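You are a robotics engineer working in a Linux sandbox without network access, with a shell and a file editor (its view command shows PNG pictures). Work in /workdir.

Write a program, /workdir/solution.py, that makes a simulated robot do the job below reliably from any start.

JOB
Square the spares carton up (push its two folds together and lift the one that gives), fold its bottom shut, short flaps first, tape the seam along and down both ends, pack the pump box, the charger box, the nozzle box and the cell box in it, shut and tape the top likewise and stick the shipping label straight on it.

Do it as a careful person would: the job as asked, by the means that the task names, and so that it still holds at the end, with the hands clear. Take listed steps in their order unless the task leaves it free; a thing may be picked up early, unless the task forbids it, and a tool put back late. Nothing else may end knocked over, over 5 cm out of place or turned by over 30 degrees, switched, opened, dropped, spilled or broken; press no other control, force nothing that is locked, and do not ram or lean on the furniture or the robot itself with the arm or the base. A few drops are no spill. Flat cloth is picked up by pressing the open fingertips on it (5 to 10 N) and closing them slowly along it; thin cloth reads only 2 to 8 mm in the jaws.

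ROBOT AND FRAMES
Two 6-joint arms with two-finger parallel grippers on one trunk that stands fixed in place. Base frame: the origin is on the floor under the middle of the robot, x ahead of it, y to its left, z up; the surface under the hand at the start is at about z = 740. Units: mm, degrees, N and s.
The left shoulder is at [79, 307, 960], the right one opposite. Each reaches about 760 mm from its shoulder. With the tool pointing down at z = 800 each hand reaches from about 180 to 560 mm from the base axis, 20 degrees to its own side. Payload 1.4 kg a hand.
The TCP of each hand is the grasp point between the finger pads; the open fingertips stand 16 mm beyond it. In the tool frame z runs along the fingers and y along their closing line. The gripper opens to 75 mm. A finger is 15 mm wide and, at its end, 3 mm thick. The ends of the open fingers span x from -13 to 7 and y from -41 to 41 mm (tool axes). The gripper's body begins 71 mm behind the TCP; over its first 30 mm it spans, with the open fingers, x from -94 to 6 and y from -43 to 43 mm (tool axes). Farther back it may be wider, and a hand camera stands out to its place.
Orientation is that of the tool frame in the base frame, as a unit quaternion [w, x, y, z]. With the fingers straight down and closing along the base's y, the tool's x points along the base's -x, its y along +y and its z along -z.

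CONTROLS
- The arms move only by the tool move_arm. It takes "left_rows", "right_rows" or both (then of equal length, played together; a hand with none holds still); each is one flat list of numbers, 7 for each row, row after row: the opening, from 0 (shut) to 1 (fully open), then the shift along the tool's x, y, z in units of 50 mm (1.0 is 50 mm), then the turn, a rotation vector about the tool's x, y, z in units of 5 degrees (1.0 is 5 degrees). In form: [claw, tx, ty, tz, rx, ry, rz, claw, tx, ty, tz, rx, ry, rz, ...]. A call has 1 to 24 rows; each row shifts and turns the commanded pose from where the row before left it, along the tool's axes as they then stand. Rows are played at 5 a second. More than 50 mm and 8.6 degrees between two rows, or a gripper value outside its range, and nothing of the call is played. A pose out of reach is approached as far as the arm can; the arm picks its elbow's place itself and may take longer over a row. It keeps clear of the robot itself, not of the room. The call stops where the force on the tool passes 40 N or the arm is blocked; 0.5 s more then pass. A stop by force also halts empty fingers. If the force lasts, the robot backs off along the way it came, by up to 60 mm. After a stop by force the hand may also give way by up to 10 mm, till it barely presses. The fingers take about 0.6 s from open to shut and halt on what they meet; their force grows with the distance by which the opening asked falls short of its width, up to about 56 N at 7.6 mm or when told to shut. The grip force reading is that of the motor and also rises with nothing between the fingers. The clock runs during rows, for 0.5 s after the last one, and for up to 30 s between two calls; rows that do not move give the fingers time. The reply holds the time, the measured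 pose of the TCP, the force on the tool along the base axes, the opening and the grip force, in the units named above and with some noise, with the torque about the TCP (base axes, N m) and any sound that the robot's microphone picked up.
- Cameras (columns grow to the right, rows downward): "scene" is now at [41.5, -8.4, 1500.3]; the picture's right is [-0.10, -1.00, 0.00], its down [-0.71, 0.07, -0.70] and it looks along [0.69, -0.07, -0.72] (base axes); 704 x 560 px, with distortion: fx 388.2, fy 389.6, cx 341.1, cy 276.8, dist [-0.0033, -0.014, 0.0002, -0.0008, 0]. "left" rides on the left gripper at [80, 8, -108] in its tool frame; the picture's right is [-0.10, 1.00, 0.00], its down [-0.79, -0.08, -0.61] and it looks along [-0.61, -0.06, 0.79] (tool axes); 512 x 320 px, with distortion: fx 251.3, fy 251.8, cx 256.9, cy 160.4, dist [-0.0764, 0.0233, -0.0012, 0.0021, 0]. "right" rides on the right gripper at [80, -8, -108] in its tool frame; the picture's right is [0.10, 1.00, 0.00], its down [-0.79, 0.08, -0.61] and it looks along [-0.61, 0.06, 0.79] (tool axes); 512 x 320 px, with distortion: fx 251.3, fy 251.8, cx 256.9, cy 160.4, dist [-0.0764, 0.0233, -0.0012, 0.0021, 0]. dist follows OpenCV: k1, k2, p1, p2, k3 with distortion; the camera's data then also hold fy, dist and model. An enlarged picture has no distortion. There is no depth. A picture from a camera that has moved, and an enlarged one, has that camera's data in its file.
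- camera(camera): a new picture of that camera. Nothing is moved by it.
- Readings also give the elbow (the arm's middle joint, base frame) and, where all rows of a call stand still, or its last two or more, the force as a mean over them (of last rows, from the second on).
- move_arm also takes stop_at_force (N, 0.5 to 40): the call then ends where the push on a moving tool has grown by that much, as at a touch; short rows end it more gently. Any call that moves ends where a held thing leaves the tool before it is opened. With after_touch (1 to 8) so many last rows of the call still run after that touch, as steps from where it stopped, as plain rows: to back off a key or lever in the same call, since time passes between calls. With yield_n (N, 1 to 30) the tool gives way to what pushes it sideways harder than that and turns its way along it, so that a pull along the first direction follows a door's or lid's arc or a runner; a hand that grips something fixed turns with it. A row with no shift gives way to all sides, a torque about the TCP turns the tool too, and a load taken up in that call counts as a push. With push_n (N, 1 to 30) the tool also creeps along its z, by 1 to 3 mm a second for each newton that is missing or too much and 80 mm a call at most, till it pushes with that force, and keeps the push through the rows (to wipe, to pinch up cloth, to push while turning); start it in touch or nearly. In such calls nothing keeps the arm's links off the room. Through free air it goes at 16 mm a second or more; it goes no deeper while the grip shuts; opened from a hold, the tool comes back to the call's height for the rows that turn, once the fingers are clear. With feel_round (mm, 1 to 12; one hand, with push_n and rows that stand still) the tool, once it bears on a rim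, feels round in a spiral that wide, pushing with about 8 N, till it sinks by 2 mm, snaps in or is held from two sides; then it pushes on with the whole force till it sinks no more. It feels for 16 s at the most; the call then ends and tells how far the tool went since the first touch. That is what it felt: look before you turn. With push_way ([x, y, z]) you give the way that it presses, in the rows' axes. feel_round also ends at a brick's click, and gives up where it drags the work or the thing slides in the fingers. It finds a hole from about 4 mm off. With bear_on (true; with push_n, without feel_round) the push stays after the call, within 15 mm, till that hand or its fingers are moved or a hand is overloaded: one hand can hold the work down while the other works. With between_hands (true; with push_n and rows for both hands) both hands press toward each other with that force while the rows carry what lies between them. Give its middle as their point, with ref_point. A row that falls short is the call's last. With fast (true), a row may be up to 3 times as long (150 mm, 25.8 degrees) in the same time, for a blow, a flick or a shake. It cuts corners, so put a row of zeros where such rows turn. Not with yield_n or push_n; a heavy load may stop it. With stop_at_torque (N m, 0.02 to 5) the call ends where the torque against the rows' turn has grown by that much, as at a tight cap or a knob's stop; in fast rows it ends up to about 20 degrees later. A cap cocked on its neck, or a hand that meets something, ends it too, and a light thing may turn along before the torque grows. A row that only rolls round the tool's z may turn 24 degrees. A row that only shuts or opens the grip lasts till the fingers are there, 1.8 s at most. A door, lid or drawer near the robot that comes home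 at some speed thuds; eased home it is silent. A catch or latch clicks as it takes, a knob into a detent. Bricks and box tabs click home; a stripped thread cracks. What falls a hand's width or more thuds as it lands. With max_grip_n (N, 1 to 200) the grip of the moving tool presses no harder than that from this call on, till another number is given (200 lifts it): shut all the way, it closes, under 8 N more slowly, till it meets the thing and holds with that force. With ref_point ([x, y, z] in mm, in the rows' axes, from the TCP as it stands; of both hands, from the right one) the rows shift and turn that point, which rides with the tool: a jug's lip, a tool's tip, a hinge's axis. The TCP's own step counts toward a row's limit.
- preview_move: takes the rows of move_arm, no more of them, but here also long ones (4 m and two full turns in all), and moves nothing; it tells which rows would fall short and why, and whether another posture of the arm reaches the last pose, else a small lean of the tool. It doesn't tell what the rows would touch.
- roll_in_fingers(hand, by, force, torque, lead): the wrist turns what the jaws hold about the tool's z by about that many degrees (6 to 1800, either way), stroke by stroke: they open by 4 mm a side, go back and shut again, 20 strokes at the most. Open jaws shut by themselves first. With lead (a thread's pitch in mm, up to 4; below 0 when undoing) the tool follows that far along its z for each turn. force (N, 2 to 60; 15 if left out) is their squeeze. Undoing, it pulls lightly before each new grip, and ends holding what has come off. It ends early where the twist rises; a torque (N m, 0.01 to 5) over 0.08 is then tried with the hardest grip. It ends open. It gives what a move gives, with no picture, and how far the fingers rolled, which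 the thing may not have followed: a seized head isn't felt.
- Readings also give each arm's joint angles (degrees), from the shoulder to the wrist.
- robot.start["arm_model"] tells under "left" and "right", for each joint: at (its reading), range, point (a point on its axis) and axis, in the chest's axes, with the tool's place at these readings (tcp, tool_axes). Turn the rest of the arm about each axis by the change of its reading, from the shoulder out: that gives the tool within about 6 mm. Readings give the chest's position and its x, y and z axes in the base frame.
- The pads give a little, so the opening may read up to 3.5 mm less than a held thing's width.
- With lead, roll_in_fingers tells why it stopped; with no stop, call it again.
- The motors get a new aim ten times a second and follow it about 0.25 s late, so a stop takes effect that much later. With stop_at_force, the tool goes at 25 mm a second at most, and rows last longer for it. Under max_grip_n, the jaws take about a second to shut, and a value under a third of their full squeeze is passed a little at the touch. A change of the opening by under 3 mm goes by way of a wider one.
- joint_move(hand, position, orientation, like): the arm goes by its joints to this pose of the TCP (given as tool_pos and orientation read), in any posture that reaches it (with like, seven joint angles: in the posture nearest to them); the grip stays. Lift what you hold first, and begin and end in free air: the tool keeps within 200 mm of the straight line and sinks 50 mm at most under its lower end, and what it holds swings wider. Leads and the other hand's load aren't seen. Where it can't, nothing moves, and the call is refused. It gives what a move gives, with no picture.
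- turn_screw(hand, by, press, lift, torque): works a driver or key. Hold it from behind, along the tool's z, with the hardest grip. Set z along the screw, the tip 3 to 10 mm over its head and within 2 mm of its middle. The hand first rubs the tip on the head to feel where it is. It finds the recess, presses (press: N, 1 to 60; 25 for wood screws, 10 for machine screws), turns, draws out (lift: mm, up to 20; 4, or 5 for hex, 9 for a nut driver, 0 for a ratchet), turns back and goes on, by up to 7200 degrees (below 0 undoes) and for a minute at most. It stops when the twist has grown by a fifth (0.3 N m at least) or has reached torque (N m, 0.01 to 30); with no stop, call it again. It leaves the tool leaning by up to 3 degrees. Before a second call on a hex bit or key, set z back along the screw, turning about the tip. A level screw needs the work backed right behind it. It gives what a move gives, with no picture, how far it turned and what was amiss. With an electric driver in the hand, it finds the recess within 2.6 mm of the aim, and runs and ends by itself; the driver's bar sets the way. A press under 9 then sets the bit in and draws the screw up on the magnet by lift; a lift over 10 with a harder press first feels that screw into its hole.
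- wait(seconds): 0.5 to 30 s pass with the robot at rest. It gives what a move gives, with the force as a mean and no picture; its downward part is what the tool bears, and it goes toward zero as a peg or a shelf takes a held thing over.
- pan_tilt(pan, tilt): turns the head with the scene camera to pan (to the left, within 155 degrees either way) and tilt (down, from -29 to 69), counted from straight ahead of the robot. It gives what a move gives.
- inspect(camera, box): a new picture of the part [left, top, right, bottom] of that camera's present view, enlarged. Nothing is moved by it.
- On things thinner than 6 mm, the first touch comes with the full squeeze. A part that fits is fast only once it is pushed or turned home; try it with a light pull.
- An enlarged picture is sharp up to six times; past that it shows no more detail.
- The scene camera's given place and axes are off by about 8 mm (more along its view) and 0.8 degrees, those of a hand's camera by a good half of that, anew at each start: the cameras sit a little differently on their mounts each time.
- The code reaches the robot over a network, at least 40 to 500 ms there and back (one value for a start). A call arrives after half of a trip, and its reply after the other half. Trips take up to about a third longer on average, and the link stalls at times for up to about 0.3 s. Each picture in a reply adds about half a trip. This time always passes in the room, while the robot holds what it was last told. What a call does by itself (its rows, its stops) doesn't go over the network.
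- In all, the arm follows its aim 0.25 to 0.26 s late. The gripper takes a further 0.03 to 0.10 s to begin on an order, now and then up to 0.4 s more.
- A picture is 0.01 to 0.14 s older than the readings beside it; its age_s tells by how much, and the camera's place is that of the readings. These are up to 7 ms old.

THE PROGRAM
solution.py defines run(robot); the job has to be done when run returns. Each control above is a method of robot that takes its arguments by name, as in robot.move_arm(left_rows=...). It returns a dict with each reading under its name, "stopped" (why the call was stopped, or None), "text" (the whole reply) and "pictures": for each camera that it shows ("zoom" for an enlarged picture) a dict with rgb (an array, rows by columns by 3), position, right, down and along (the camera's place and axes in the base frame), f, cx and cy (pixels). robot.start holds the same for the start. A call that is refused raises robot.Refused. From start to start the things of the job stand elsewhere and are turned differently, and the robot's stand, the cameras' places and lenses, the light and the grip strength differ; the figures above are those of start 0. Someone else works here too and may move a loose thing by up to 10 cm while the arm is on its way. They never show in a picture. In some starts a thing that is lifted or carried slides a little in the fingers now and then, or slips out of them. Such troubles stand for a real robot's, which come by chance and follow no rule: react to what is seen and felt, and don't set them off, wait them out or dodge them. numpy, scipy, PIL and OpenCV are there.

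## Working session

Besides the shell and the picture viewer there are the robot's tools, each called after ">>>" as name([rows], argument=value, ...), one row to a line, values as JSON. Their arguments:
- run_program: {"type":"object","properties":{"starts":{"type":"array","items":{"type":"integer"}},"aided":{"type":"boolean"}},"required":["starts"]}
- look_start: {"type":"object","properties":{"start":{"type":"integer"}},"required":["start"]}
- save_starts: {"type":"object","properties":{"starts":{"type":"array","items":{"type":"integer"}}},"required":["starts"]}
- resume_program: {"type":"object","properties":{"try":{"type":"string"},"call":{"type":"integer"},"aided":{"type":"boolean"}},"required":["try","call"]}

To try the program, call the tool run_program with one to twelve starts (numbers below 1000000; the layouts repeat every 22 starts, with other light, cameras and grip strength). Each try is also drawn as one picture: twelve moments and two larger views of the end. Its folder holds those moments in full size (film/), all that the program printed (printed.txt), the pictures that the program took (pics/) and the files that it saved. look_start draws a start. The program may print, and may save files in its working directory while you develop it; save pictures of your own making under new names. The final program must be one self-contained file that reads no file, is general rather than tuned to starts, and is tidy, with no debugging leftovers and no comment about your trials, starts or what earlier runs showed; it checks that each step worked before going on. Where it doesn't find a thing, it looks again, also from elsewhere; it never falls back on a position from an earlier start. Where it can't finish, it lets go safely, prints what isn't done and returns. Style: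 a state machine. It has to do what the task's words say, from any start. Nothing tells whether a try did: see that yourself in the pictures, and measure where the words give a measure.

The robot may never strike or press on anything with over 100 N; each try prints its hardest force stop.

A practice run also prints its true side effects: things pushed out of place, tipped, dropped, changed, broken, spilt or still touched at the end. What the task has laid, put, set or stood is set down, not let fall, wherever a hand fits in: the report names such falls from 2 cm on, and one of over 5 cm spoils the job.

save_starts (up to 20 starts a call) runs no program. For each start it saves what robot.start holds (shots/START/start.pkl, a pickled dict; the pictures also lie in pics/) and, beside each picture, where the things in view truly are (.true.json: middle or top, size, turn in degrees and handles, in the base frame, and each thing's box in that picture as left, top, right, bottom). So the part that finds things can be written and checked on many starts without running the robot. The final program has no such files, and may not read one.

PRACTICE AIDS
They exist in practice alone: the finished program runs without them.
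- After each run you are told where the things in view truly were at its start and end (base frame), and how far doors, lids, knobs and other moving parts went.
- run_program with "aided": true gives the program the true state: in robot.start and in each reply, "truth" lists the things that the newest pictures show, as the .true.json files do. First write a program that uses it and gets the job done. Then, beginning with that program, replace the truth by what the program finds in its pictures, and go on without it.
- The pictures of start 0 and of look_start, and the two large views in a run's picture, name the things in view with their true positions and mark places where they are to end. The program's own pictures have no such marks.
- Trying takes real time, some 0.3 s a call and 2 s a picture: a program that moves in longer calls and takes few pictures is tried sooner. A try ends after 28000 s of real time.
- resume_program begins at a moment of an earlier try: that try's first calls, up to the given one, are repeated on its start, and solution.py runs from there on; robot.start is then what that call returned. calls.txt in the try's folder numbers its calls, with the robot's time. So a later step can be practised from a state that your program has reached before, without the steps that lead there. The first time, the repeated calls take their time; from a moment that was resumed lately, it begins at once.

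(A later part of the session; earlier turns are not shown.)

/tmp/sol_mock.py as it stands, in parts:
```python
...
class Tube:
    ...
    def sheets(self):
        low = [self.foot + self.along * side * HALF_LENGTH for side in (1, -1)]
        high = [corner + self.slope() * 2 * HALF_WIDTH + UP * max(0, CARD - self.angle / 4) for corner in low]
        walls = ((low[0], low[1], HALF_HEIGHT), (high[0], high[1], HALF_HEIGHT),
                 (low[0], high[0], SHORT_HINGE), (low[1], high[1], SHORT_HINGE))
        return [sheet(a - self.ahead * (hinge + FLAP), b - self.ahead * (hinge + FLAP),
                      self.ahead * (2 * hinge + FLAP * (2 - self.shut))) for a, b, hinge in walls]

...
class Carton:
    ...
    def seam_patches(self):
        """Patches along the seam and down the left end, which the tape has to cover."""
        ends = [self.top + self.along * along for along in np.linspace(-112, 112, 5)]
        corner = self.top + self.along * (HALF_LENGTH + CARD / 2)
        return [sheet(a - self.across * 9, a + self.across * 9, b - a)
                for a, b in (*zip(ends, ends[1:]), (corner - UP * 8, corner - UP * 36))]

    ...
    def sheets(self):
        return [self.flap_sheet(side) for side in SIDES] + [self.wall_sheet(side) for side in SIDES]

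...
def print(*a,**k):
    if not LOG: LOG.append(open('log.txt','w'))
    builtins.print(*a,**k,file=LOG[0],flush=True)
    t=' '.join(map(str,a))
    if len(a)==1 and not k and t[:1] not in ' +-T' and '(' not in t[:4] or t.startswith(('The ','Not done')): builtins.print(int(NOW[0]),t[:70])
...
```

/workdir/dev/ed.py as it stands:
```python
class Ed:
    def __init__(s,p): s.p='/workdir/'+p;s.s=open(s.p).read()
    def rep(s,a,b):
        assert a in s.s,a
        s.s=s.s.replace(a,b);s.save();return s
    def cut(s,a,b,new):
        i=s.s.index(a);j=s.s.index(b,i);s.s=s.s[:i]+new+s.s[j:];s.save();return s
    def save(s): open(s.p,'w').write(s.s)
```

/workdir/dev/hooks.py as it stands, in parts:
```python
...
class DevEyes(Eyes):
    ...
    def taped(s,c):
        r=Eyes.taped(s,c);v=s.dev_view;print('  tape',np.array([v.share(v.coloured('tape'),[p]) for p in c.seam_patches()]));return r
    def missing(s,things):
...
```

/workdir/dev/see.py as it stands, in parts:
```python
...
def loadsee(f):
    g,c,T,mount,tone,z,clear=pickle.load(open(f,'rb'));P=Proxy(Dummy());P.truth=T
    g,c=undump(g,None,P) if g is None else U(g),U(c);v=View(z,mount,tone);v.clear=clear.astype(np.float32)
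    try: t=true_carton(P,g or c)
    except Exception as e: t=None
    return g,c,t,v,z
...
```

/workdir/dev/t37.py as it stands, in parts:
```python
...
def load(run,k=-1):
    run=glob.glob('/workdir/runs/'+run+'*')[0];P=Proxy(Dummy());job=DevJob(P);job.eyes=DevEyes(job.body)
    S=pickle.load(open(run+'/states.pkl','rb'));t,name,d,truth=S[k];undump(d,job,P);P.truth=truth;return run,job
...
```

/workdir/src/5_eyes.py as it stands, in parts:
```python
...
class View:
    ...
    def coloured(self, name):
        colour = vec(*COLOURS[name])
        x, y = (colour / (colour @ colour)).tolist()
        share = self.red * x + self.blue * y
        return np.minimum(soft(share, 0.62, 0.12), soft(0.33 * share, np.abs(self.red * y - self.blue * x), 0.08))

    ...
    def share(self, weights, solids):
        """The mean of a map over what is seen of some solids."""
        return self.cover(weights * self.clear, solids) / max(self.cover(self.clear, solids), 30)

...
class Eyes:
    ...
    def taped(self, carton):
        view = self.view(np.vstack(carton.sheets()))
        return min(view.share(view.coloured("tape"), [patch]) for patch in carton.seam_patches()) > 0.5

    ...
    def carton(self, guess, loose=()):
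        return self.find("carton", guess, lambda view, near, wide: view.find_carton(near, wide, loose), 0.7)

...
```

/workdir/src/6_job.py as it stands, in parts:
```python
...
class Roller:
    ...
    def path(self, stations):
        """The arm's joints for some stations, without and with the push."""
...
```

```bash
cd /workdir; sed -n '/def taped/,/def /p' src/5_eyes.py; sed -n '/def coloured/,/def /p;/def share/,/def /p' src/5_eyes.py; grep -n "COLOURS" -A8 src/5_eyes.py | head -30; grep -h "  tape \[" runs/09[25]_*/log.txt runs/088*/log.txt| sort | uniq -c | sort -k1 -n -r | head -40; cat dev/see.py; cat dev/t60.py | head -30
```

```text
    def taped(self, carton):
        view = self.view(np.vstack(carton.sheets()))
        return min(view.share(view.coloured("tape"), [patch]) for patch in carton.seam_patches()) > 0.5

    def still_there(self, label):
    def coloured(self, name):
        colour = vec(*COLOURS[name])
        x, y = (colour / (colour @ colour)).tolist()
        share = self.red * x + self.blue * y
        return np.minimum(soft(share, 0.62, 0.12), soft(0.33 * share, np.abs(self.red * y - self.blue * x), 0.08))

    def brown(self):
    def share(self, weights, solids):
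        """The mean of a map over what is seen of some solids."""
        return self.cover(weights * self.clear, solids) / max(self.cover(self.clear, solids), 30)

    def blobs(self, weights, height, count=4):
7:COLOURS = {"pump": (-0.5, 0.47), "charger": (0.4, -1.15), "nozzle": (-0.7, -0.5), "cell": (0.25, 0.65),
8-           "gun": (0.95, -0.2), "tape": (0.42, -0.95)}
9-CIRCLE = yawed(np.arange(0, 360, 15)) @ AHEAD
10-WHOLE_TABLE, IN_FRONT = over_table((170, 900), (-800, 400), 80), over_table((350, 530), (-500, 150), 0)
11-# Where the head is turned and what is enlarged, in the search for a thing.
12-SEARCH = [(HEAD, WHOLE_TABLE)] + [(HEAD, over_table((170, 750), (y, y + 480), 80)) for y in (-80, -440, -800)] \
13-    + [(head, WHOLE_TABLE) for head in HEADS[1:]]
14-FINGER_CONE = np.array([(x, side * y, z) for z, y, xs in ((12.2, 2.8, (-5.7, 5)), (-18, 7.7, (-34, 5.5)))
15-                        for x in xs for side in (1, -1)])
--
91:        colour = vec(*COLOURS[name])
92-        x, y = (colour / (colour @ colour)).tolist()
93-        share = self.red * x + self.blue * y
94-        return np.minimum(soft(share, 0.62, 0.12), soft(0.33 * share, np.abs(self.red * y - self.blue * x), 0.08))
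95-
96-    def brown(self):
97-        return np.minimum(soft(-self.blue, 0.18, 0.05), soft(self.red, 0.04, 0.05))
98-
99-    def grey(self):
--
192:        others = np.max([self.coloured(other) for other in COLOURS if other not in (name, "tape")], 0)
193-        weights = np.minimum(soft(np.hypot(self.red - 0.19, 0.8 * (self.blue + 0.35)), 0.17, 0.05), -others)
194-        weights = (np.minimum(self.filled(weights), 0.7) + np.float32(0.3) * colour) * self.clear
195-
196-        def score(x, y, yaw):
197-            return self.cover(weights, [box_corners(box_block(name, x, y, yaw, floor))])
198-
199-        starts = [(*(place + yawed(yaw)[:2, 1] * aside), yaw) for place in self.blobs(colour, floor + 25)
200-                  for yaw in range(0, 180, 20) for aside in (-10, 0, 10)]
     23   tape [1. 1. 1. 1. 1.]
      2   tape [1.  1.  1.  1.  0.9]
      2   tape [1.  1.  0.9 0.9 1. ]
      2   tape [-0.6 -1.  -1.  -1.  -1. ]
      2   tape [ 1.  1.  1.  1. -1.]
      1   tape [1.  1.  1.  1.  0.8]
      1   tape [1.  1.  1.  1.  0.6]
      1   tape [1.  1.  1.  0.9 1. ]
      1   tape [1.  1.  0.9 0.8 0.6]
      1   tape [1.  1.  0.9 0.8 0.5]
      1   tape [1.  1.  0.9 0.8 0.4]
      1   tape [1.  1.  0.9 0.8 0.3]
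      1   tape [1.  0.9 0.9 0.7 0.4]
      1   tape [-1.  -0.9 -0.8 -1.  -1. ]
      1   tape [-1.  -0.8 -0.8 -1.  -1. ]
"""see.py files... : overlay of found (yellow) and true (green)"""
exec(open('/workdir/dev/t37.py').read().split("\nif __name__")[0])
def loadsee(f):
    g,c,T,mount,tone,z,clear=pickle.load(open(f,'rb'));P=Proxy(Dummy());P.truth=T
    g,c=undump(g,None,P) if g is None else U(g),U(c);v=View(z,mount,tone);v.clear=clear.astype(np.float32)
    try: t=true_carton(P,g or c)
    except Exception as e: t=None
    return g,c,t,v,z
class J: body=eyes=None
def U(o): return undump(o,J,None)
def draw(im,v,c,col,d=0):
    for s in c.sheets(): cv2.polylines(im,[(v.pixels(s+d)*16).astype(np.int32)],True,col,1,cv2.LINE_AA,4)
if __name__=='__main__':
    out=[]
    for f in sys.argv[1:]:
        g,c,t,v,z=loadsee(f);im=z['rgb'].copy();im2=im.copy();draw(im,v,c,(255,255,0));out+=[im2,im]
    cv2.imwrite('/tmp/m.png',np.vstack([np.hstack(out[i:i+2]) for i in range(0,len(out),2)])[...,::-1])
exec(open('/workdir/dev/t37.py').read().split("\nif __name__")[0])
from PIL import Image
import json
def loadjob(run,k=-1):
    sv=pickle.load(open(f'/workdir/runs/{run}/states.pkl','rb'))
    t,name,d,truth=sv[k] if isinstance(k,int) else [x for x in sv if x[1]==k[0]][k[1]]
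    P=Proxy(Dummy());job=DevJob(P);job.eyes=DevEyes(job.body);undump(d,job,P);P.truth=truth;return job
def pic(f,job):
    p=json.load(open(f[:-4]+'.json'));p['rgb']=np.array(Image.open(f).convert('RGB'));return View(p,job.eyes.mount,job.eyes.tone),p['rgb'].copy()
if __name__=='__main__':
    job=loadjob('080_start103',('pack',1));v,im=pic('/workdir/runs/082_start103/pics/653_zoom.png',job)
    im=cv2.resize(im,None,fx=2,fy=2);im=(255*(im/255.)**.6).astype(np.uint8)
    R=job.right;q=vec(21.6,39,98.7,36.7,89.4,-69.4);place,axes,pts,lines=R.chain(q)
    P=lambda p:tuple((v.pixels(p)*2).astype(int).tolist())
    ax=lines[4]*np.sign(lines[4][0]);print(pts[4],ax,lines[3])
    for d in range(-40,101,20):
        ring=pts[4]+ax*d+28*np.array([turn(ax,a)@lines[3] for a in range(0,360,15)])
        cv2.polylines(im,[(v.pixels(ring)*2).astype(np.int32)],True,(255,255,0) if d else (255,0,0),1);cv2.putText(im,str(d),P(pts[4]+ax*d),0,.5,(0,255,0))
    for s in job.carton.sheets(): cv2.polylines(im,[(v.pixels(s)*2).astype(np.int32)],True,(0,255,255),1)
    cv2.circle(im,P(pts[3]),6,(255,0,0),-1)
    cv2.imwrite('/tmp/m.png',im[:800,100:1100,::-1])
```

```bash
cd /workdir; python3 - <<'EOF'
import pickle,cv2,numpy as np,glob
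ims=[]
for f in ['runs/095_start4/see_1138.*','runs/095_start4/see_1330.*','runs/095_start4/see_2878.*']:
    f=sorted(glob.glob(f))[0];d=pickle.load(open(f,'rb'));im=d[5]['rgb'][...,::-1].copy();ims.append(im)
cv2.imwrite('/tmp/m.png',np.hstack([cv2.resize(i,None,fx=.9,fy=.9) for i in ims[::2]]));print('ok')
EOF
```

```text
ok
```

View /tmp/m.png

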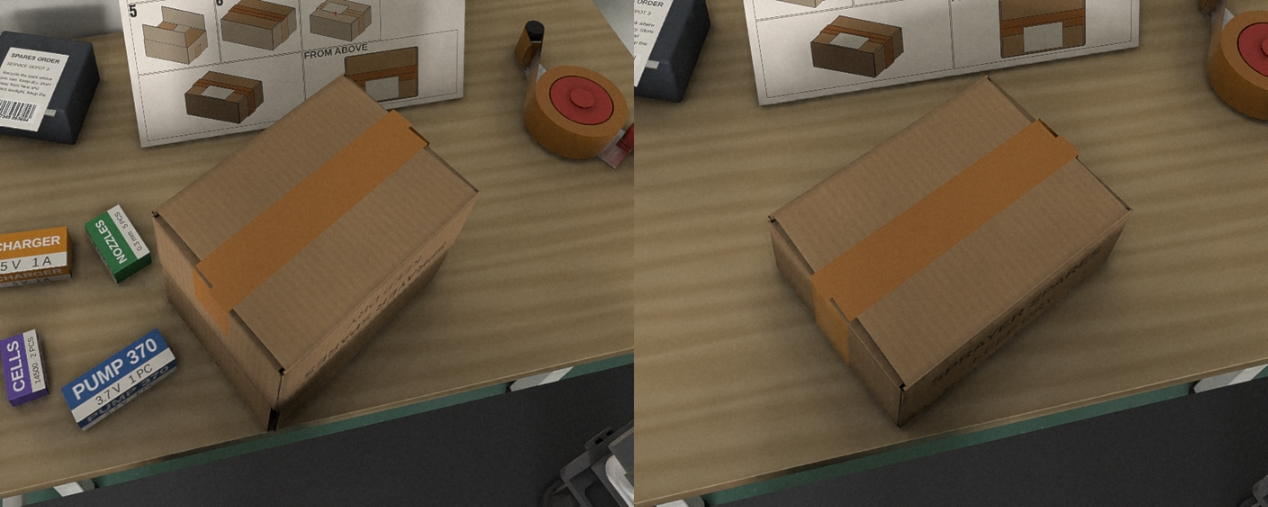

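```bash
cd /workdir; export OMP_NUM_THREADS=1 OPENBLAS_NUM_THREADS=1; cat dev/t37.py | head -20; sed -n 14,100p src/5_eyes.py; cat > /tmp/t.py <<'EOF'
exec(open('/workdir/dev/see.py').read().split("\nif __name__=='__main__':\n    out")[0])
import glob,re,builtins
for lg in sorted(glob.glob('/workdir/runs/0[89][0-9]_*/log.txt')):
    L=open(lg).read().split('\n')
    for i,l in enumerate(L):
        m=re.search(r'== check_tape (\d+)',l)
        if m:
            fs=sorted(glob.glob(lg[:-7]+'see_%04d.*'%int(m[1]))+glob.glob(lg[:-7]+'see_%04d.*'%(int(m[1])+1)))
            if not fs: continue
            try: g,c,t,v,z=loadsee(fs[0])
            except Exception as e: continue
            old=[v.share(v.coloured('tape'),[p]) for p in c.seam_patches()]
            new=[v.share(-v.blue,[p])-min(v.share(-v.blue,[p+c.across*a]) for a in (-52,52)) for p in c.seam_patches()]
            new2=[v.share(-v.blue,[p])-v.share(-v.blue,[p+c.across*a for a in (-52,52)]) for p in c.seam_patches()]
            builtins.print(lg[14:-8],m[1],np.round(old,1),' '.join('%.2f'%x for x in new2))
EOF
python3 /tmp/t.py
```

```text
exec(open('/workdir/dev/vis0.py').read())
exec(open('/workdir/dev/hooks.py').read())
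class Dummy:
    def __init__(s): s.start={n+'_joint angles':[0]*7 for n in('left','right')}|{n+'_grip_width':0 for n in('left','right')};s.Refused=Exception
def load(run,k=-1):
    run=glob.glob('/workdir/runs/'+run+'*')[0];P=Proxy(Dummy());job=DevJob(P);job.eyes=DevEyes(job.body)
    S=pickle.load(open(run+'/states.pkl','rb'));t,name,d,truth=S[k];undump(d,job,P);P.truth=truth;return run,job
def zooms(run): return [loadpic(f)|dict(file=f) for f in sorted(glob.glob(run+'/pics/*zoom.png'))]
if __name__=='__main__':
    run,job=load(sys.argv[1]);Z=[z for z in zooms(run)];out=[];E=job.eyes
    for arm,q,given,ray,on in E.sightings:
        p,R=Arm(arm.name).pose(q);tip=p+R@FINGERTIP
        z=min((z for z in Z if z['f']>1500),key=lambda z:np.linalg.norm(px(z,tip)-(352,280)))
        v=View(z,E.mount,E.tone);pix=ray*v.focal+v.centre;im=z['rgb'].copy();p,R=arm.pose(q)
        cv2.polylines(im,[cv2.convexHull((v.pixels(p+FINGER_CONE@R.T)*16).astype(np.int32))],True,(255,255,0),1,cv2.LINE_AA,4)
        cv2.circle(im,pix.astype(int).tolist(),2,(255,0,0),-1);u,w=pix.astype(int);out.append(cv2.getRectSubPix(im,(170,170),(int(u),int(w))))
        print(arm.name[0],on*1,q.round(),tip.round(),((v.pixels(p+R@FINGERTIP)-pix)/v.scale(p)),'%.1f'%v.scale(p))
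    out+=[out[0]*0]*(-len(out)%6);cv2.imwrite('/tmp/m.png',np.vstack([np.hstack(out[i:i+6]) for i in range(0,len(out),6)])[...,::-1])
FINGER_CONE = np.array([(x, side * y, z) for z, y, xs in ((12.2, 2.8, (-5.7, 5)), (-18, 7.7, (-34, 5.5)))
                        for x in xs for side in (1, -1)])


class Unseen(Trouble):
    """A thing was looked for and not found."""


def soft(value, middle, width):
    """From -1 well under middle to 1 well over it."""
    return np.clip((value - middle) / width, -1, 1)


def mounted(camera, mount):
    """A camera's place and axes, shifted and turned in its own frame."""
    return camera[0] + camera[1] @ mount[:3], camera[1] @ rotation_of(mount[3:])


def climb(score, start, steps, rounds=2):
    """The numbers near start that score best, and their score."""
    best, steps = np.array(start, float), np.array(steps, float)
    for _ in range(rounds):
        simplex = np.vstack([0 * steps, np.eye(len(steps))]) - 1 / (len(steps) + 1)
        found = minimize(lambda x: -score(*(best + x * steps)), simplex[0], method="Nelder-Mead",
                         options={"initial_simplex": simplex, "xatol": 0.03, "fatol": np.inf, "maxfev": 300})
        best, steps = best + found.x * steps, -steps / 2
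    return best, -found.fun


def best_of(score, starts, steps, keep=3):
    """Climbs from the few most promising of many starts."""
    starts = sorted(starts, key=lambda start: -score(*start))[:keep]
    return max((climb(score, start, steps) for start in starts), key=lambda found: found[1])


class View:
    """An enlarged picture of the head camera, as maps that are 1 for a kind of surface and -1 for others."""

    def __init__(self, picture, mount, tone):
        self.given = np.array(picture["position"]), np.array([picture[way] for way in ("right", "down", "along")]).T
        self.place, self.axes = mounted(self.given, mount)
        self.focal, self.centre = picture["f"], vec(picture["cx"], picture["cy"])
        red, green, blue = np.log(cv2.GaussianBlur(picture["rgb"].astype(np.float32), (0, 0), 1.2) + 2).transpose(2, 0, 1)
        self.clear = np.ones(green.shape, np.float32)  # 0 where an arm may be in the way
        self.tone = tone or self.table_tone(red - green, blue - green, green)
        self.red, self.blue, self.light = red - green - self.tone[0], blue - green - self.tone[1], green - self.tone[2]
        self.warmth = self.red + 0.45 * self.blue  # card is warmer than the table, in light and in shade

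    def table_tone(self, red, blue, light):
        """The picture's cast and brightness, from the table, which is the cooler of the two browns in front."""
        front = (self.outline([IN_FRONT]) > 0) & (red - blue > 0.25)
        brown = np.hypot(red - np.median(red[front]), blue - np.median(blue[front])) < 0.11
        brown &= self.outline([WHOLE_TABLE]) > 0
        warmth = (red + 0.45 * blue)[brown]
        wood = np.abs(warmth - np.percentile(warmth, 35)) < 0.025
        red, blue, light = (float(np.median(part[brown][wood])) for part in (red, blue, light))
        return red - float(WOOD[0]), blue - float(WOOD[1]), light

    def pixels(self, points, mount=None):
        place, axes = (self.place, self.axes) if mount is None else mounted(self.given, mount)
        local = (points - place) @ axes
        return local[..., :2] / local[..., 2:] * self.focal + self.centre

    def on_plane(self, pixels, height):
        rays = np.insert((pixels - self.centre) / self.focal, 2, 1, -1) @ self.axes.T
        return self.place + rays * (height - self.place[2]) / rays[..., 2:]

    def scale(self, points):
        """Pixels to the mm."""
        return self.focal / ((points - self.place) @ self.axes[:, 2])

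    def hide(self, balls):
        balls = balls[self.scale(balls[:, :3]) > 0]
        for pixel, radius in zip(self.pixels(balls[:, :3]), self.scale(balls[:, :3]) * (balls[:, 3] * 1.2 + 14)):
            cv2.circle(self.clear, np.clip(pixel, -9999, 9999).astype(int).tolist(), int(min(radius, 2000)), 0, -1)

    def coloured(self, name):
        colour = vec(*COLOURS[name])
        x, y = (colour / (colour @ colour)).tolist()
        share = self.red * x + self.blue * y
        return np.minimum(soft(share, 0.62, 0.12), soft(0.33 * share, np.abs(self.red * y - self.blue * x), 0.08))

    def brown(self):
        return np.minimum(soft(-self.blue, 0.18, 0.05), soft(self.red, 0.04, 0.05))

    def grey(self):
        return soft(0.2, np.hypot(self.red, self.blue), 0.07)
080_start10 1173 [1. 0. 0. 1. 1.] 0.42 -0.37 -0.36 0.40 0.39
080_start101 1032 [ 1.  0.  0.  1. -1.] 0.35 -0.36 -0.36 0.33 0.01
080_start101 1191 [1. 0. 0. 1. 1.] 0.35 -0.36 -0.36 0.33 0.50
080_start103 944 [1. 0. 0. 1. 1.] 0.46 -0.36 -0.36 0.41 0.47
080_start2 1072 [1. 0. 0. 1. 1.] 0.40 -0.36 -0.36 0.40 0.53
080_start21 1052 [0.3 0.  0.  1.  1. ] 0.28 -0.36 -0.36 0.41 0.55
080_start6 941 [ 1.  0.  0.  1. -1.] 0.34 -0.37 -0.36 0.33 0.00
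080_start6 1075 [ 1.  0.  0.  1. -1.] 0.34 -0.37 -0.36 0.34 -0.00
080_start6 1208 [ 1.  0.  0.  1. -1.] 0.35 -0.37 -0.36 0.34 0.00
085_start0 880 [-1. -1. -1. -1. -1.] -0.01 0.00 -0.00 -0.01 0.01
085_start0 1006 [-1.  -0.9 -0.9 -1.  -1. ] -0.01 0.02 0.03 -0.01 0.00
085_start0 1094 [-1.  -0.9 -0.9 -1.  -1. ] -0.01 0.00 0.01 -0.01 0.00
085_start0 1180 [-1.  -1.  -0.9 -1.  -1. ] -0.01 -0.01 0.01 -0.01 0.00
085_start100 1001 [1. 0. 0. 1. 1.] 0.37 -0.37 -0.36 0.35 0.58
085_start100 2052 [1. 0. 0. 1. 1.] 0.36 -0.36 -0.36 0.35 0.41
085_start101 962 [1. 0. 0. 1. 1.] 0.35 -0.36 -0.36 0.33 0.49
085_start101 1940 [1. 0. 0. 1. 1.] 0.34 -0.36 -0.36 0.32 0.38
085_start102 1149 [1.  0.  0.8 0.9 1. ] 0.31 -0.36 0.28 0.29 0.55
085_start102 2210 [1.  0.8 0.8 0.8 1. ] 0.32 0.28 0.28 0.29 0.39
085_start103 946 [1.  0.  0.  1.  0.9] 0.44 -0.36 -0.36 0.40 0.32
085_start103 1952 [1. 0. 0. 1. 1.] 0.45 -0.36 -0.36 0.39 0.38
085_start3 1109 [1. 0. 0. 1. 1.] 0.39 -0.36 -0.36 0.37 0.47
085_start3 2314 [1. 0. 0. 1. 1.] 0.39 -0.36 -0.36 0.36 0.34
085_start5 1007 [1. 0. 0. 1. 1.] 0.32 -0.36 -0.36 0.32 0.56
085_start5 2070 [1. 0. 0. 1. 1.] 0.34 -0.36 -0.36 0.32 0.48
085_start6 998 [1. 0. 0. 1. 1.] 0.34 -0.37 -0.36 0.33 0.55
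088_start0 993 [1. 0. 0. 1. 1.] 0.41 -0.36 -0.36 0.40 0.52
088_start0 1964 [1. 0. 0. 1. 1.] 0.40 -0.36 -0.36 0.40 0.46
088_start2 1027 [-0.6 -1.  -1.  -1.  -1. ] 0.07 -0.02 -0.02 -0.02 0.00
088_start2 1124 [-0.6 -1.  -1.  -1.  -1. ] 0.07 -0.02 -0.02 -0.02 0.00
088_start2 1294 [1. 0. 0. 1. 1.] 0.38 -0.36 -0.36 0.39 0.44
088_start2 2331 [1. 0. 0. 1. 1.] 0.40 -0.36 -0.36 0.40 0.50
088_start3 1102 [1. 0. 0. 1. 1.] 0.39 -0.36 -0.36 0.36 0.46
088_start3 2241 [1.  0.  0.  1.  0.9] 0.40 -0.36 -0.36 0.35 0.34
088_start6 914 [1. 0. 0. 1. 1.] 0.34 -0.37 -0.36 0.34 0.55
088_start6 1862 [1. 0. 0. 1. 1.] 0.35 -0.36 -0.36 0.34 0.50
092_start10 1137 [1. 0. 0. 1. 1.] 0.43 -0.37 -0.36 0.40 0.51
092_start10 2208 [1. 0. 0. 1. 1.] 0.43 -0.36 -0.36 0.39 0.45
092_start11 1052 [1. 0. 0. 1. 1.] 0.43 -0.36 -0.36 0.40 0.46
092_start11 2225 [1. 0. 0. 1. 1.] 0.44 -0.36 -0.36 0.39 0.37
092_start14 1013 [1. 0. 0. 1. 1.] 0.31 -0.37 -0.36 0.32 0.54
092_start14 1956 [1.  0.  0.  0.9 1. ] 0.32 -0.36 -0.36 0.31 0.45
092_start17 1110 [1.  0.  0.  1.  0.8] 0.42 -0.37 -0.36 0.39 0.35
092_start17 2210 [1.  0.  0.  1.  0.6] 0.41 -0.36 -0.36 0.37 0.32
092_start21 1062 [1. 0. 0. 1. 1.] 0.45 -0.37 -0.36 0.41 0.56
092_start21 2177 [1. 0. 0. 1. 1.] 0.45 -0.36 -0.36 0.40 0.46
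092_start7 1050 [1. 0. 0. 1. 1.] 0.47 -0.36 -0.36 0.40 0.43
092_start7 2115 [1.  0.  0.  1.  0.8] 0.46 -0.36 -0.36 0.39 0.32
095_start1 1169 [1. 0. 0. 1. 1.] 0.32 -0.36 -0.36 0.31 0.47
095_start1 2358 [1. 0. 0. 1. 1.] 0.31 -0.36 -0.36 0.31 0.38
095_start16 994 [ 1.   0.   0.   0.9 -1. ] 0.32 -0.36 -0.36 0.31 0.00
095_start16 1159 [1. 0. 0. 1. 1.] 0.32 -0.37 -0.36 0.31 0.52
095_start16 2248 [1.  0.  0.  0.9 1. ] 0.35 -0.36 -0.36 0.31 0.41
095_start18 887 [1. 0. 0. 1. 1.] 0.44 -0.37 -0.36 0.42 0.51
095_start18 1847 [1. 0. 0. 1. 1.] 0.44 -0.36 -0.36 0.41 0.40
095_start19 992 [-1.  -0.9 -0.8 -1.  -1. ] -0.00 0.03 0.05 -0.00 0.00
095_start19 1062 [-1.  -0.8 -0.8 -1.  -1. ] -0.01 0.03 0.05 -0.00 0.00
095_start20 987 [ 1.  0.  0.  1. -1.] 0.42 -0.37 -0.36 0.41 0.00
095_start20 1147 [1. 0. 0. 1. 1.] 0.41 -0.36 -0.36 0.41 0.47
095_start20 2174 [1. 0. 0. 1. 1.] 0.43 -0.36 -0.36 0.38 0.44
095_start4 1138 [1.  0.  0.8 0.8 0.4] 0.32 -0.36 0.27 0.28 0.26
095_start4 1330 [1.  0.  0.8 0.8 0.5] 0.32 -0.36 0.28 0.28 0.27
095_start4 1524 [1.  0.  0.8 0.8 0.6] 0.32 -0.36 0.28 0.28 0.28
095_start4 1717 [1.  0.  0.8 0.8 0.5] 0.32 -0.36 0.28 0.28 0.28
095_start4 2878 [1.  0.5 0.8 0.8 0.4] 0.31 -0.02 0.28 0.27 0.26
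095_start5 1004 [1. 0. 0. 1. 1.] 0.33 -0.36 -0.35 0.32 0.54
095_start5 2068 [1. 0. 0. 1. 1.] 0.33 -0.36 -0.36 0.33 0.47
```

```bash
cd /workdir; cat > /tmp/e.py <<'EOF'
import sys; sys.path.insert(0,'dev')
from ed import Ed
e=Ed('src/5_eyes.py')
e.cut('    def taped(self, carton):','    def still_there','''    def taped(self, carton):
        """Tape is much less blue than the bare card on both sides of it."""
        view = self.view(np.vstack(carton.sheets()))
        return all(view.share(view.blue, [patch - carton.across * 52, patch + carton.across * 52])
                   - view.share(view.blue, [patch]) > 0.15 for patch in carton.seam_patches())

''')
e=Ed('dev/hooks.py')
e.rep("np.array([v.share(v.coloured('tape'),[p]) for p in c.seam_patches()])","100*np.array([v.share(v.blue,[p-c.across*52,p+c.across*52])-v.share(v.blue,[p]) for p in c.seam_patches()])")
EOF
python3 /tmp/e.py; grep -n '"tape"' src/*.py;  f(){ sed -n "/== $2/,/== $3/p" runs/095_start$1/log.txt | cut -c1-200; }; echo "#### 9"; f 9 'fetch_gun' 'lay_down' | head -16; echo "#### 5"; f 5 fetch_gun tape | head -12;  echo "#### 19"; f 19 'fetch_gun' 'lay_down' | head -70
```

```text
src/5_eyes.py:8:           "gun": (0.95, -0.2), "tape": (0.42, -0.95)}
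src/5_eyes.py:192:        others = np.max([self.coloured(other) for other in COLOURS if other not in (name, "tape")], 0)
src/6_job.py:14:AFTER_TROUBLE = {"pop_open": "square", "raise_walls": "square", "overbend": "square", "tape": "put_gun_down"}
#### 9
== fetch_gun 905
red[674 -639 11]   !! stop 926.6 stopped in row 5 (right hand): the arm was blocked (hand on something outsi [-0.6, -1.0, 0.0] [-4.4, 3.2, 1.7]
  !! stop 929.7 stopped in row 12 (right hand): the arm was blocked (hand on something outs [-0.4, 0.2, -0.4] [-2.8, 1.9, 1.7]
fetch_gun: stopped in row 12 (right hand): the arm was blocked (hand on something outside); the commanded pose is now the measured one
== fetch_gun 937
red[674 -639 11]   !! stop 949.8 stopped in row 4 (right hand): the arm was blocked (hand on something outsi [0.0, 0.6, 0.0] [-5.8, 4.2, 2.1]
  !! stop 952.9 stopped in row 12 (right hand): the arm was blocked (hand on something outs [-0.5, 0.9, 0.1] [-0.8, -1.0, 2.8]
fetch_gun: stopped in row 12 (right hand): the arm was blocked (hand on something outside); the commanded pose is now the measured one
== fetch_gun 961
red[674 -639 11]   !! stop 973.8 stopped in row 3 (right hand): the arm was blocked (hand on something outsi [-0.7, -0.5, 0.1] [-3.4, 2.6, 1.1]
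  !! stop 976.9 stopped in row 12 (right hand): the arm was blocked (hand on something outs [0.0, -0.4, -0.4] [-3.2, 2.7, 5.5]
fetch_gun: stopped in row 12 (right hand): the arm was blocked (hand on something outside); the commanded pose is now the measured one
== fetch_gun 985
red[674 -639 11]   !! stop 997.4 stopped in row 5 (right hand): the arm was blocked (hand on something outsi [-0.5, 0.1, -1.0] [-3.9, 2.2, 3.0]
  !! stop 1000.6 stopped in row 12 (right hand): the arm was blocked (hand on something outs [-0.7, -0.5, -0.4] [-3.9, 3.2, 4.6]
fetch_gun: stopped in row 12 (right hand): the arm was blocked (hand on something outside); the commanded pose is now the measured one
#### 5
== fetch_gun 785
red[676 -554 13]   !! stop 793.2 stopped in row 19 (right hand): the force on the tool passed its limit at 4 [0.2, -0.7, 0.9] [4.6, -2.9, 1.3]
  !! stop 799.9 stopped in row 4 (right hand): the arm was blocked (hand on something outsi [1.3, 0.3, 0.1] [-8.0, 4.4, 1.7]
  !! stop 803.1 stopped in row 13 (right hand): the arm was blocked (hand on something outs [-0.2, 0.3, -0.4] [-6.7, 3.3, 2.1]
fetch_gun: stopped in row 13 (right hand): the arm was blocked (hand on something outside); the commanded pose is now the measured one
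== fetch_gun 810
  missing ['gun']
red[678 -546 362] red[677 -547 2] == fetch_gun 838
red[571 -503 40] == tape 852
== fetch_gun 1905
red[575 -506 41] == tape 1922
#### 19
== fetch_gun 871
red(-19 1 1) == fetch_gun 902
red(-19 2 1) == tape 917
  see carton [ 381.6 -199.2] yaw 33.2 l 93 r 90 f 52 n 51 err [-17   1  -1  -3  -2  -1  -1]
  !! stop 928.7 stopped in row 7 (right hand): the arm was blocked; the commanded pose is n [-0.2, 0.1, 0.3] [0.1, -0.2, -2.2]
  gun seen-model roller [3.  3.5 1.5] rot [0.8 0.6 1.6] true-seen [13.3 -4.3 -1.7]
  plan hold l 0.03 (-56,54)-(-56,54)
  see carton [ 379.9 -199.9] yaw 33.2 l 93 r 90 f 90 n 90 err [-18   1  -1  -3  -2   1   0]
    roll -160 -50 -25 0 0 | 26 -189 -20 | F [-5.2  1.5 -6.4] sh 0 0 0 | ao -6 6 -6  [326.0, -249.0, 876.0] y-5
tape: the gun is held up
== put_gun_down 978
== check_tape 992
  see carton [ 380.6 -198.9] yaw 33.3 l 93 r 90 f 51 n 52 err [-17   1  -1  -3  -2  -1  -1]
  tape [-1.  -0.9 -0.8 -1.  -1. ]
the seam is not taped all along
== fold_long 992
  see carton [ 380.5 -198.7] yaw 33.2 l 93 r 90 f 52 n 52 err [-17   1  -1  -3  -2  -1  -2]
== fetch_gun 992
red(-19 2 2) == tape 1013
  see carton [ 380.6 -198.8] yaw 33.4 l 93 r 90 f 51 n 52 err [-17   1  -1  -3  -2  -1  -2]
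  !! stop 1024.7 stopped in row 7 (right hand): the arm was blocked; the commanded pose is n [-0.6, -0.5, -0.3] [0.5, -1.4, -2.2]
  !! stop 1026.7 stopped in row 3 (right hand): the arm was blocked; the commanded pose is n [0.2, -0.3, 0.4] [-0.5, -0.1, -2.7]
tape: stopped in row 3 (right hand): the arm was blocked; the commanded pose is now the measured one
  !! stop 1030.5 stopped in row 8 (right hand): the arm was blocked; the commanded pose is n [0.3, -0.2, 0.5] [0.2, 0.8, -3.6]
  !! stop 1033.0 stopped in row 6 (right hand): the arm was blocked; the commanded pose is n [0.1, -0.4, 0.3] [1.1, -0.2, -2.6]
the right arm did not come clear: stopped in row 6 (right hand): the arm was blocked; the commanded pose is now the measured one
== put_gun_down 1033
  !! right hand out of reach, approached as far as the arm can: row 23 (row 23: the arm is stretched; short by 17.0 mm and 3.0 degrees)
put_gun_down: a pose was out of reach
  !! stop 1042.5 stopped (right hand): the force on the tool passed its limit at 40 N (the r [0.2, 0.4, 0.2] [-9.8, 10.2, -7.3]
== put_gun_down 1047
== check_tape 1062
  see carton [ 380.  -197.6] yaw 33.4 l 93 r 90 f 52 n 52 err [-17   1  -1  -3  -2  -1  -1]
  tape [-1.  -0.8 -0.8 -1.  -1. ]
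the seam is not taped all along
== fold_long 1062
  see carton [ 380.3 -197.9] yaw 33.7 l 93 r 90 f 52 n 52 err [-17   1   0  -3  -2  -1  -2]
== fetch_gun 1062
red(-19 3 2) fetch_gun: the gun is not between the fingers
== fetch_gun 1089
  missing ['gun']
red(-21 4 1) red(-22 4 1)   !! stop 1097.4 stopped in row 23 (right hand): the force on the tool passed its limit at 4 [0.9, -0.8, -1.5] [-1.3, 1.4, 0.4]
  !! stop 1099.3 stopped in row 4 (right hand): the force on the tool passed its limit at 40 [-0.4, -0.4, -0.7] [-6.6, 6.8, -1.6]
fetch_gun: stopped in row 4 (right hand): the force on the tool passed its limit at 40 N (the readings are from after the stop); the commanded pose is now the measured one
  !! stop 1100.3 stopped (right hand): the force on the tool passed its limit at 40 N (the r [0.5, -1.0, 0.1] [8.6, -11.3, -3.5]
== fetch_gun 1107
red(-22 4 1)   !! stop 1114.5 stopped in row 23 (right hand): the force on the tool passed its limit at 4 [-1.1, -0.1, -0.5] [-6.0, 8.3, -0.9]
  !! stop 1116.3 stopped in row 3 (right hand): the force on the tool passed its limit at 40 [0.3, -0.1, -0.6] [-0.4, 0.8, -0.3]
fetch_gun: stopped in row 3 (right hand): the force on the tool passed its limit at 40 N (the readings are from after the stop); the commanded pose is now the measured one
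  !! stop 1117.5 stopped (right hand): the force on the tool passed its limit at 40 N (the r [-0.2, 0.8, 0.6] [7.9, -10.2, -1.5]
== fetch_gun 1124
red(-22 4 1)   !! stop 1131.4 stopped in row 21 (right hand): the force on the tool passed its limit at 4 [-0.1, -1.7, -0.3] [-7.4, 8.7, -0.7]
  !! stop 1135.2 stopped in row 2 (right hand): the force on the tool passed its limit at 40 [0.7, 0.4, 0.1] [5.0, -5.9, -0.6]
  !! right hand out of reach, approached as far as the arm can: row 2 (row 2: the arm can't take that pose from this posture; short by 5.0 mm and 0.0 degrees)
  !! stop 1136.9 stopped in row 5 (right hand): the force on the tool passed its limit at 40 [0.8, 0.1, -0.6] [4.1, -5.6, -0.2]
fetch_gun: stopped in row 5 (right hand): the force on the tool passed its limit at 40 N (the readings are from after the stop); the commanded pose is now the measured one
HALT
```

```bash
cd /workdir; f(){ sed -n "/== $2/,/== $3/p" runs/095_start$1/log.txt | cut -c1-200; }; echo "#### 20"; f 20 'fetch_gun' 'check_tape' | head -42; echo "#### 16"; f 16 fetch_gun check_tape | head -44;  echo "#### 8"; f 8 'raise_walls' 'lay_down' | head -24
```

```text
#### 20
== fetch_gun 808
red[513 -667 362] == fetch_gun 837
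red(-3 5 2) == tape 850
  see carton [ 411.1 -217.6] yaw 36.5 l 87 r 91 f 54 n 52 err [-5 -1  0 -2  0  0  0]
  gun seen-model roller [ 2.6 -1.2  0.6] rot [-0.3  0.9  0.3] true-seen [1.2 1.4 4.8]
  plan hold l 0.04 (-53,47)-(-53,47)
  see carton [ 414.4 -214.7] yaw 33.7 l 87 r 91 f 90 n 90 err [-1  3 -3 -3  0  0  0]
    roll -160 -50 -25 0 0 | -2 -159 -50 | F [1.8 0.1 0.5] sh 0 0 0 | ao 1 -0 0  [346.0, -270.0, 876.0] y-5
    roll -160 -50 -25 0 0 | -1 -160 -51 | F [1.7 0.1 0.6] sh 0 0 0 | ao 2 -0 0  [346.0, -270.0, 876.0] y-5
    roll -132 -50 -25 5 0 | -1 -133 -50 | F [ 2.5  5.3 -0.1] sh 0 -1 0 | ao 2 -0 0 rip [346.0, -270.0, 876.0] y-5
    roll -132 -50 -25 5 0 | -0 -132 -49 | F [ 2.5  5.3 -0.2] sh 0 -0 0 | ao 2 -0 -0  [346.0, -270.0, 876.0] y-5
    roll -132 -33 -25 5 0 | 1 -132 -37 | F [1.  4.8 1.1] sh 0 -0 0 | ao 2 -0 2 rip [346.0, -270.0, 876.0] y-5
    roll -132 -16 -25 5 0 | 1 -132 -18 | F [0.5 4.8 1.4] sh 0 -0 0 | ao 1 -0 3 rip [346.0, -269.0, 877.0] y-5
    roll -140 -6 -25 0 0 | 1 -143 -5 | F [0.5 0.1 0.5] sh 0 -0 0 | ao 1 1 2  [346.0, -270.0, 876.0] y-5
    roll -140 21 -22 0 0 | -1 -140 20 | F [ 1.2 -0.2  0.9] sh 0 -0 0 | ao 1 1 3  [346.0, -270.0, 876.0] y-5
    roll -108 23 -8 0 0 | 3 -109 24 | F [-0.7  0.   1. ] sh 0 -0 0 | ao -0 1 2  [346.0, -270.0, 876.0] y-5
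    roll -108 11 0 0 -5 | -2 -105 9 | F [-0.   0.1 -4.1] sh 0 -0 -1 | ao 1 -1 2 rip [346.0, -270.0, 876.0] y-5
    roll -108 11 0 0 -8 | -0 -106 8 | F [-0.3  0.1 -6.4] sh 0 -0 -3 | ao 1 -2 2  [346.0, -270.0, 876.0] y-5
    roll -80 11 0 0 -8 | 4 -98 9 | F [-0.7  1.1 -5.8] sh 0 -0 -3 | ao -1 4 2 rip [346.0, -270.0, 876.0] y-5
    roll -50 11 0 0 -8 | 1 -65 9 | F [-0.7  1.2 -5.7] sh 0 -0 -2 | ao -1 10 2 rip [346.0, -270.0, 876.0] y-5
  plan  l 0.56 (-107,33)-(-107,33)
    roll -15 11 0 0 -8 | 1 -20 9 | F [-1.   0.9 -5.8] sh 0 -0 -2 | ao -2 13 2 rip, rip [343.0, -272.0, 876.0] y-5
    roll 20 11 5 0 -8 | 2 21 9 | F [-2.4  0.9 -4.8] sh 0 -0 -2 | ao -3 12 2 rip [343.0, -272.0, 876.0] y-5
    roll 55 11 15 0 -8 | -1 58 9 | F [-2.5  1.2 -4.9] sh 0 -0 -2 | ao -2 10 2 rip [343.0, -272.0, 876.0] y-5
    roll 85 11 29 0 -8 | -4 88 9 | F [-1.9  1.4 -5.9] sh 0 -0 -2 | ao 0 9 2 rip, rip [344.0, -271.0, 876.0] y-5
    roll 105 11 41 0 -7 | -4 104 9 | F [-2.1  2.1 -5.4] sh 0 -0 -2 | ao 2 9 2 rip [345.0, -271.0, 876.0] y-5
    roll 110 17 45 0 0 | 2 116 13 | F [-2.9  2.2  2.1] sh 0 -0 -2 | ao 1 6 4  [345.0, -271.0, 876.0] y-5
    roll 143 15 50 0 0 | -13 123 20 | F [ 4.7 -2.3 -1.8] sh 0 -0 -2 | ao 7 12 0  [345.0, -270.0, 876.0] y-5
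    roll 144 -13 53 0 0 | -8 132 4 | F [ 11.5 -10.   -6.9] sh 0 -0 -2 | ao 11 18 -6  [345.0, -270.0, 876.0] y-5
    roll 132 -13 53 -5 0 | -7 127 5 | F [ 12.7 -17.6  -9.9] sh 0 -4 -2 | ao 14 18 -12  [347.0, -269.0, 876.0] y-5
    roll 132 -13 53 -5 0 | -2 126 5 | F [ 13.7 -18.9 -12.2] sh 0 -6 -2 | ao 16 18 -18  [349.0, -267.0, 876.0] y-5
    roll 132 -32 53 -5 0 | 7 126 3 | F [ 14.9 -21.7 -19.5] sh 0 -6 -2 | ao 12 18 -24  [355.0, -264.0, 876.0] y-5
tape: the gun is held up
== put_gun_down 972
  missing ['carton']
  see carton [ 428.4 -256.1] yaw 32.9 l 87 r 91 f 90 n 90 err [-4 -1 -1 -4  1  0  0]
== check_tape 987
== fetch_gun 987
red(-4 5 2) == tape 1004
  see carton [ 429.4 -257.1] yaw 32.8 l 87 r 91 f 95 n 96 err [-3 -2 -1 -4  1  5  6]
  gun seen-model roller [ 7.2 -4.8 -1.3] rot [-1.9 -0.3  0.8] true-seen [2.4 0.4 6.9]
  plan hold l 0.07 (-57,47)-(-57,47)
#### 16
== fetch_gun 819
red[548 -600 12] fetch_gun: what a hand held has slipped from it
  !! stop 839.3 stopped (right hand): the held thing left the tool; the commanded pose is n [-0.1, 0.4, 0.4] [-0.1, -0.2, -0.8]
== fetch_gun 845
red[511 -617 25] red[511 -617 25] == tape 859
  see carton [ 423.7 -171.1] yaw 37.0 l 86 r 99 f 53 n 48 err [ 0  3  0 -8  5  1  0]
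  gun seen-model roller [ 1.8  1.7 -1.5] rot [ 0.4  0.4 -1.6] true-seen [-4.8  1.   6.8]
  plan hold l 0.03 (-52,54)-(-52,54)
  see carton [ 430.8 -165.8] yaw 32.2 l 86 r 99 f 90 n 90 err [ 8  7 -5 -8  5  0  0]
    roll -160 -50 -25 0 0 | 2 -161 -44 | F [ 0.5  0.3 -0.7] sh 0 0 0 | ao -1 0 -3  [355.0, -225.0, 876.0] y-5
    roll -160 -50 -25 0 0 | 1 -161 -47 | F [ 0.4  0.3 -0.7] sh 0 0 0 | ao -2 1 -4  [355.0, -225.0, 876.0] y-5
    roll -132 -50 -25 5 0 | -1 -132 -50 | F [ 0.7  5.6 -1.2] sh 0 -0 0 | ao -1 1 -4 rip [354.0, -225.0, 876.0] y-5
    roll -132 -50 -25 5 0 | -1 -133 -50 | F [ 0.8  5.6 -1.2] sh 0 -0 0 | ao -1 1 -4  [354.0, -225.0, 876.0] y-5
    roll -132 -33 -25 5 0 | -0 -132 -38 | F [-0.4  5.1  0. ] sh 0 -0 0 | ao -1 1 -1 rip [354.0, -225.0, 877.0] y-5
    roll -132 -16 -25 5 0 | -0 -131 -18 | F [0.1 5.  0.3] sh 0 -0 0 | ao -1 1 -0 rip [354.0, -225.0, 877.0] y-5
    roll -140 -6 -25 0 0 | -0 -141 -3 | F [ 1.1  0.5 -0.5] sh 0 -0 0 | ao -1 1 -2  [355.0, -225.0, 876.0] y-5
    roll -140 21 -22 0 0 | -0 -140 19 | F [-0.5 -0.1 -0.4] sh 0 -0 0 | ao -1 1 -1  [355.0, -225.0, 876.0] y-5
    roll -108 23 -8 0 0 | 3 -110 25 | F [-0.9 -0.  -0.2] sh 0 -0 0 | ao -2 2 -2  [355.0, -225.0, 876.0] y-5
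    roll -108 11 0 0 -5 | -7 -104 3 | F [ 0.   0.  -4.1] sh 0 -0 -6 | ao 1 0 -2 rip [355.0, -225.0, 876.0] y-5
    roll -108 11 0 0 -8 | -4 -106 2 | F [ 1.8  0.1 -8.6] sh 0 -0 -8 | ao 3 -1 -2  [355.0, -224.0, 876.0] y-5
    roll -80 11 0 0 -8 | 5 -95 2 | F [-0.1  0.6 -7.2] sh 0 -0 -8 | ao 0 5 -2 rip [355.0, -224.0, 876.0] y-5
    roll -50 11 0 0 -8 | 5 -61 2 | F [-0.7  0.7 -6.7] sh 0 -0 -8 | ao -2 11 -2 rip [355.0, -224.0, 876.0] y-5
  plan  l 0.82 (-108,21)-(-108,21)
    roll -15 11 0 0 -8 | 1 -16 2 | F [-0.2  0.6 -7.2] sh 0 -0 -9 | ao -3 11 -2 rip [357.0, -223.0, 876.0] y-5
    roll 20 11 5 0 -8 | -3 23 2 | F [ 0.8  0.3 -8.2] sh 0 -0 -9 | ao -1 10 -2 rip [357.0, -223.0, 876.0] y-5
    roll 55 11 15 0 -8 | 0 58 2 | F [-0.4  0.4 -7.2] sh 0 -0 -9 | ao -1 8 -2 rip [357.0, -223.0, 876.0] y-5
    roll 85 11 29 0 -8 | -2 86 4 | F [ 0.1  0.4 -7.9] sh 0 -0 -8 | ao -0 8 -2 rip [356.0, -223.0, 876.0] y-5
    roll 105 11 41 0 -7 | -3 104 4 | F [-0.3  0.6 -7.5] sh 0 -0 -8 | ao 1 8 -2 rip [356.0, -223.0, 876.0] y-5
  !! right hand out of reach, approached as far as the arm can: row 3 (row 3: the arm would meet the other arm; short by 7.0 mm and 2.0 degrees)
  !! right hand out of reach, approached as far as the arm can: row 2 (row 2: the arm would meet the other arm; short by 7.0 mm and 1.0 degrees)
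tape: a pose was out of reach
== put_gun_down 979
== check_tape 994
== fetch_gun 994
red(4 7 1) == tape 1012
  see carton [ 426.1 -170.1] yaw 36.2 l 86 r 99 f 98 n 97 err [ 2  2 -1 -9  5  7  7]
  gun seen-model roller [13.3  3.2  0.3] rot [ 0.6 -3.7 -0.8] true-seen [-3.2 -1.4  2.4]
  plan hold l 0.03 (-53,54)-(-53,54)
  see carton [ 427.6 -168.9] yaw 35.7 l 86 r 99 f 90 n 90 err [ 2  2 -1 -8  5  0  0]
    roll -160 -50 -25 0 0 | 1 -158 -46 | F [-0.   0.1 -0.6] sh 0 0 0 | ao -1 -1 -2  [356.0, -223.0, 876.0] y-5
    roll -160 -50 -25 0 0 | 2 -160 -47 | F [-0.3  0.1 -0.7] sh 0 0 0 | ao -2 -1 -4  [356.0, -223.0, 876.0] y-5
    roll -132 -50 -25 5 0 | -0 -131 -47 | F [-0.5  5.2 -1.5] sh 0 1 0 | ao -2 -1 -5 rip [356.0, -223.0, 876.0] y-5
    roll -132 -50 -25 5 0 | -0 -131 -49 | F [ 0.   5.3 -1.6] sh 0 1 0 | ao -1 -1 -6  [356.0, -223.0, 876.0] y-5
    roll -132 -33 -25 5 0 | -1 -130 -38 | F [-0.6  4.9 -0.1] sh 0 1 0 | ao -1 -1 -3 rip [356.0, -223.0, 876.0] y-5
#### 8
== raise_walls 331
  plan raise l 0.81 (-75,58)-(-67,29) r 0.01 (95,87)-(-84,66)
== square 392
  see tube [ 410.7 -335.3] yaw 7.1 ang 52.9 err [ 2 -6 -1 -1]
== overbend 392
  plan square l 0.57 (-59,39)-(-59,29) r 0.26 (34,12)-(56,39)
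== square 467
  see tube [ 413.4 -338.5] yaw 7.0 ang 93.7 err [ 0 -4  0  0]
== stand 467
  see tube [ 413.2 -338.5] yaw 7.0 ang 93.7 err [ 0 -5  0  0]
  plan carry l 0.07 (-71,11)-(-93,5) r 6.05 (62,22)-(66,23)
stand: no room for the hands
== stand 467
  see tube [ 413.5 -338.8] yaw 7.0 ang 93.8 err [ 0 -5  0  0]
  plan carry l 0.07 (-69,7)-(-92,6) r 6.08 (62,22)-(66,23)
stand: no room for the hands
== stand 467
  see tube [ 413.3 -338.5] yaw 7.0 ang 93.8 err [ 0 -5  0  0]
  plan carry l 0.07 (-71,11)-(-93,5) r 6.05 (62,22)-(66,23)
stand: no room for the hands
== stand 467
  see tube [ 413.3 -338.5] yaw 7.0 ang 93.8 err [ 0 -5  0  0]
  plan carry l 0.07 (-71,11)-(-93,5) r 6.06 (62,22)-(66,23)
stand: no room for the hands
```

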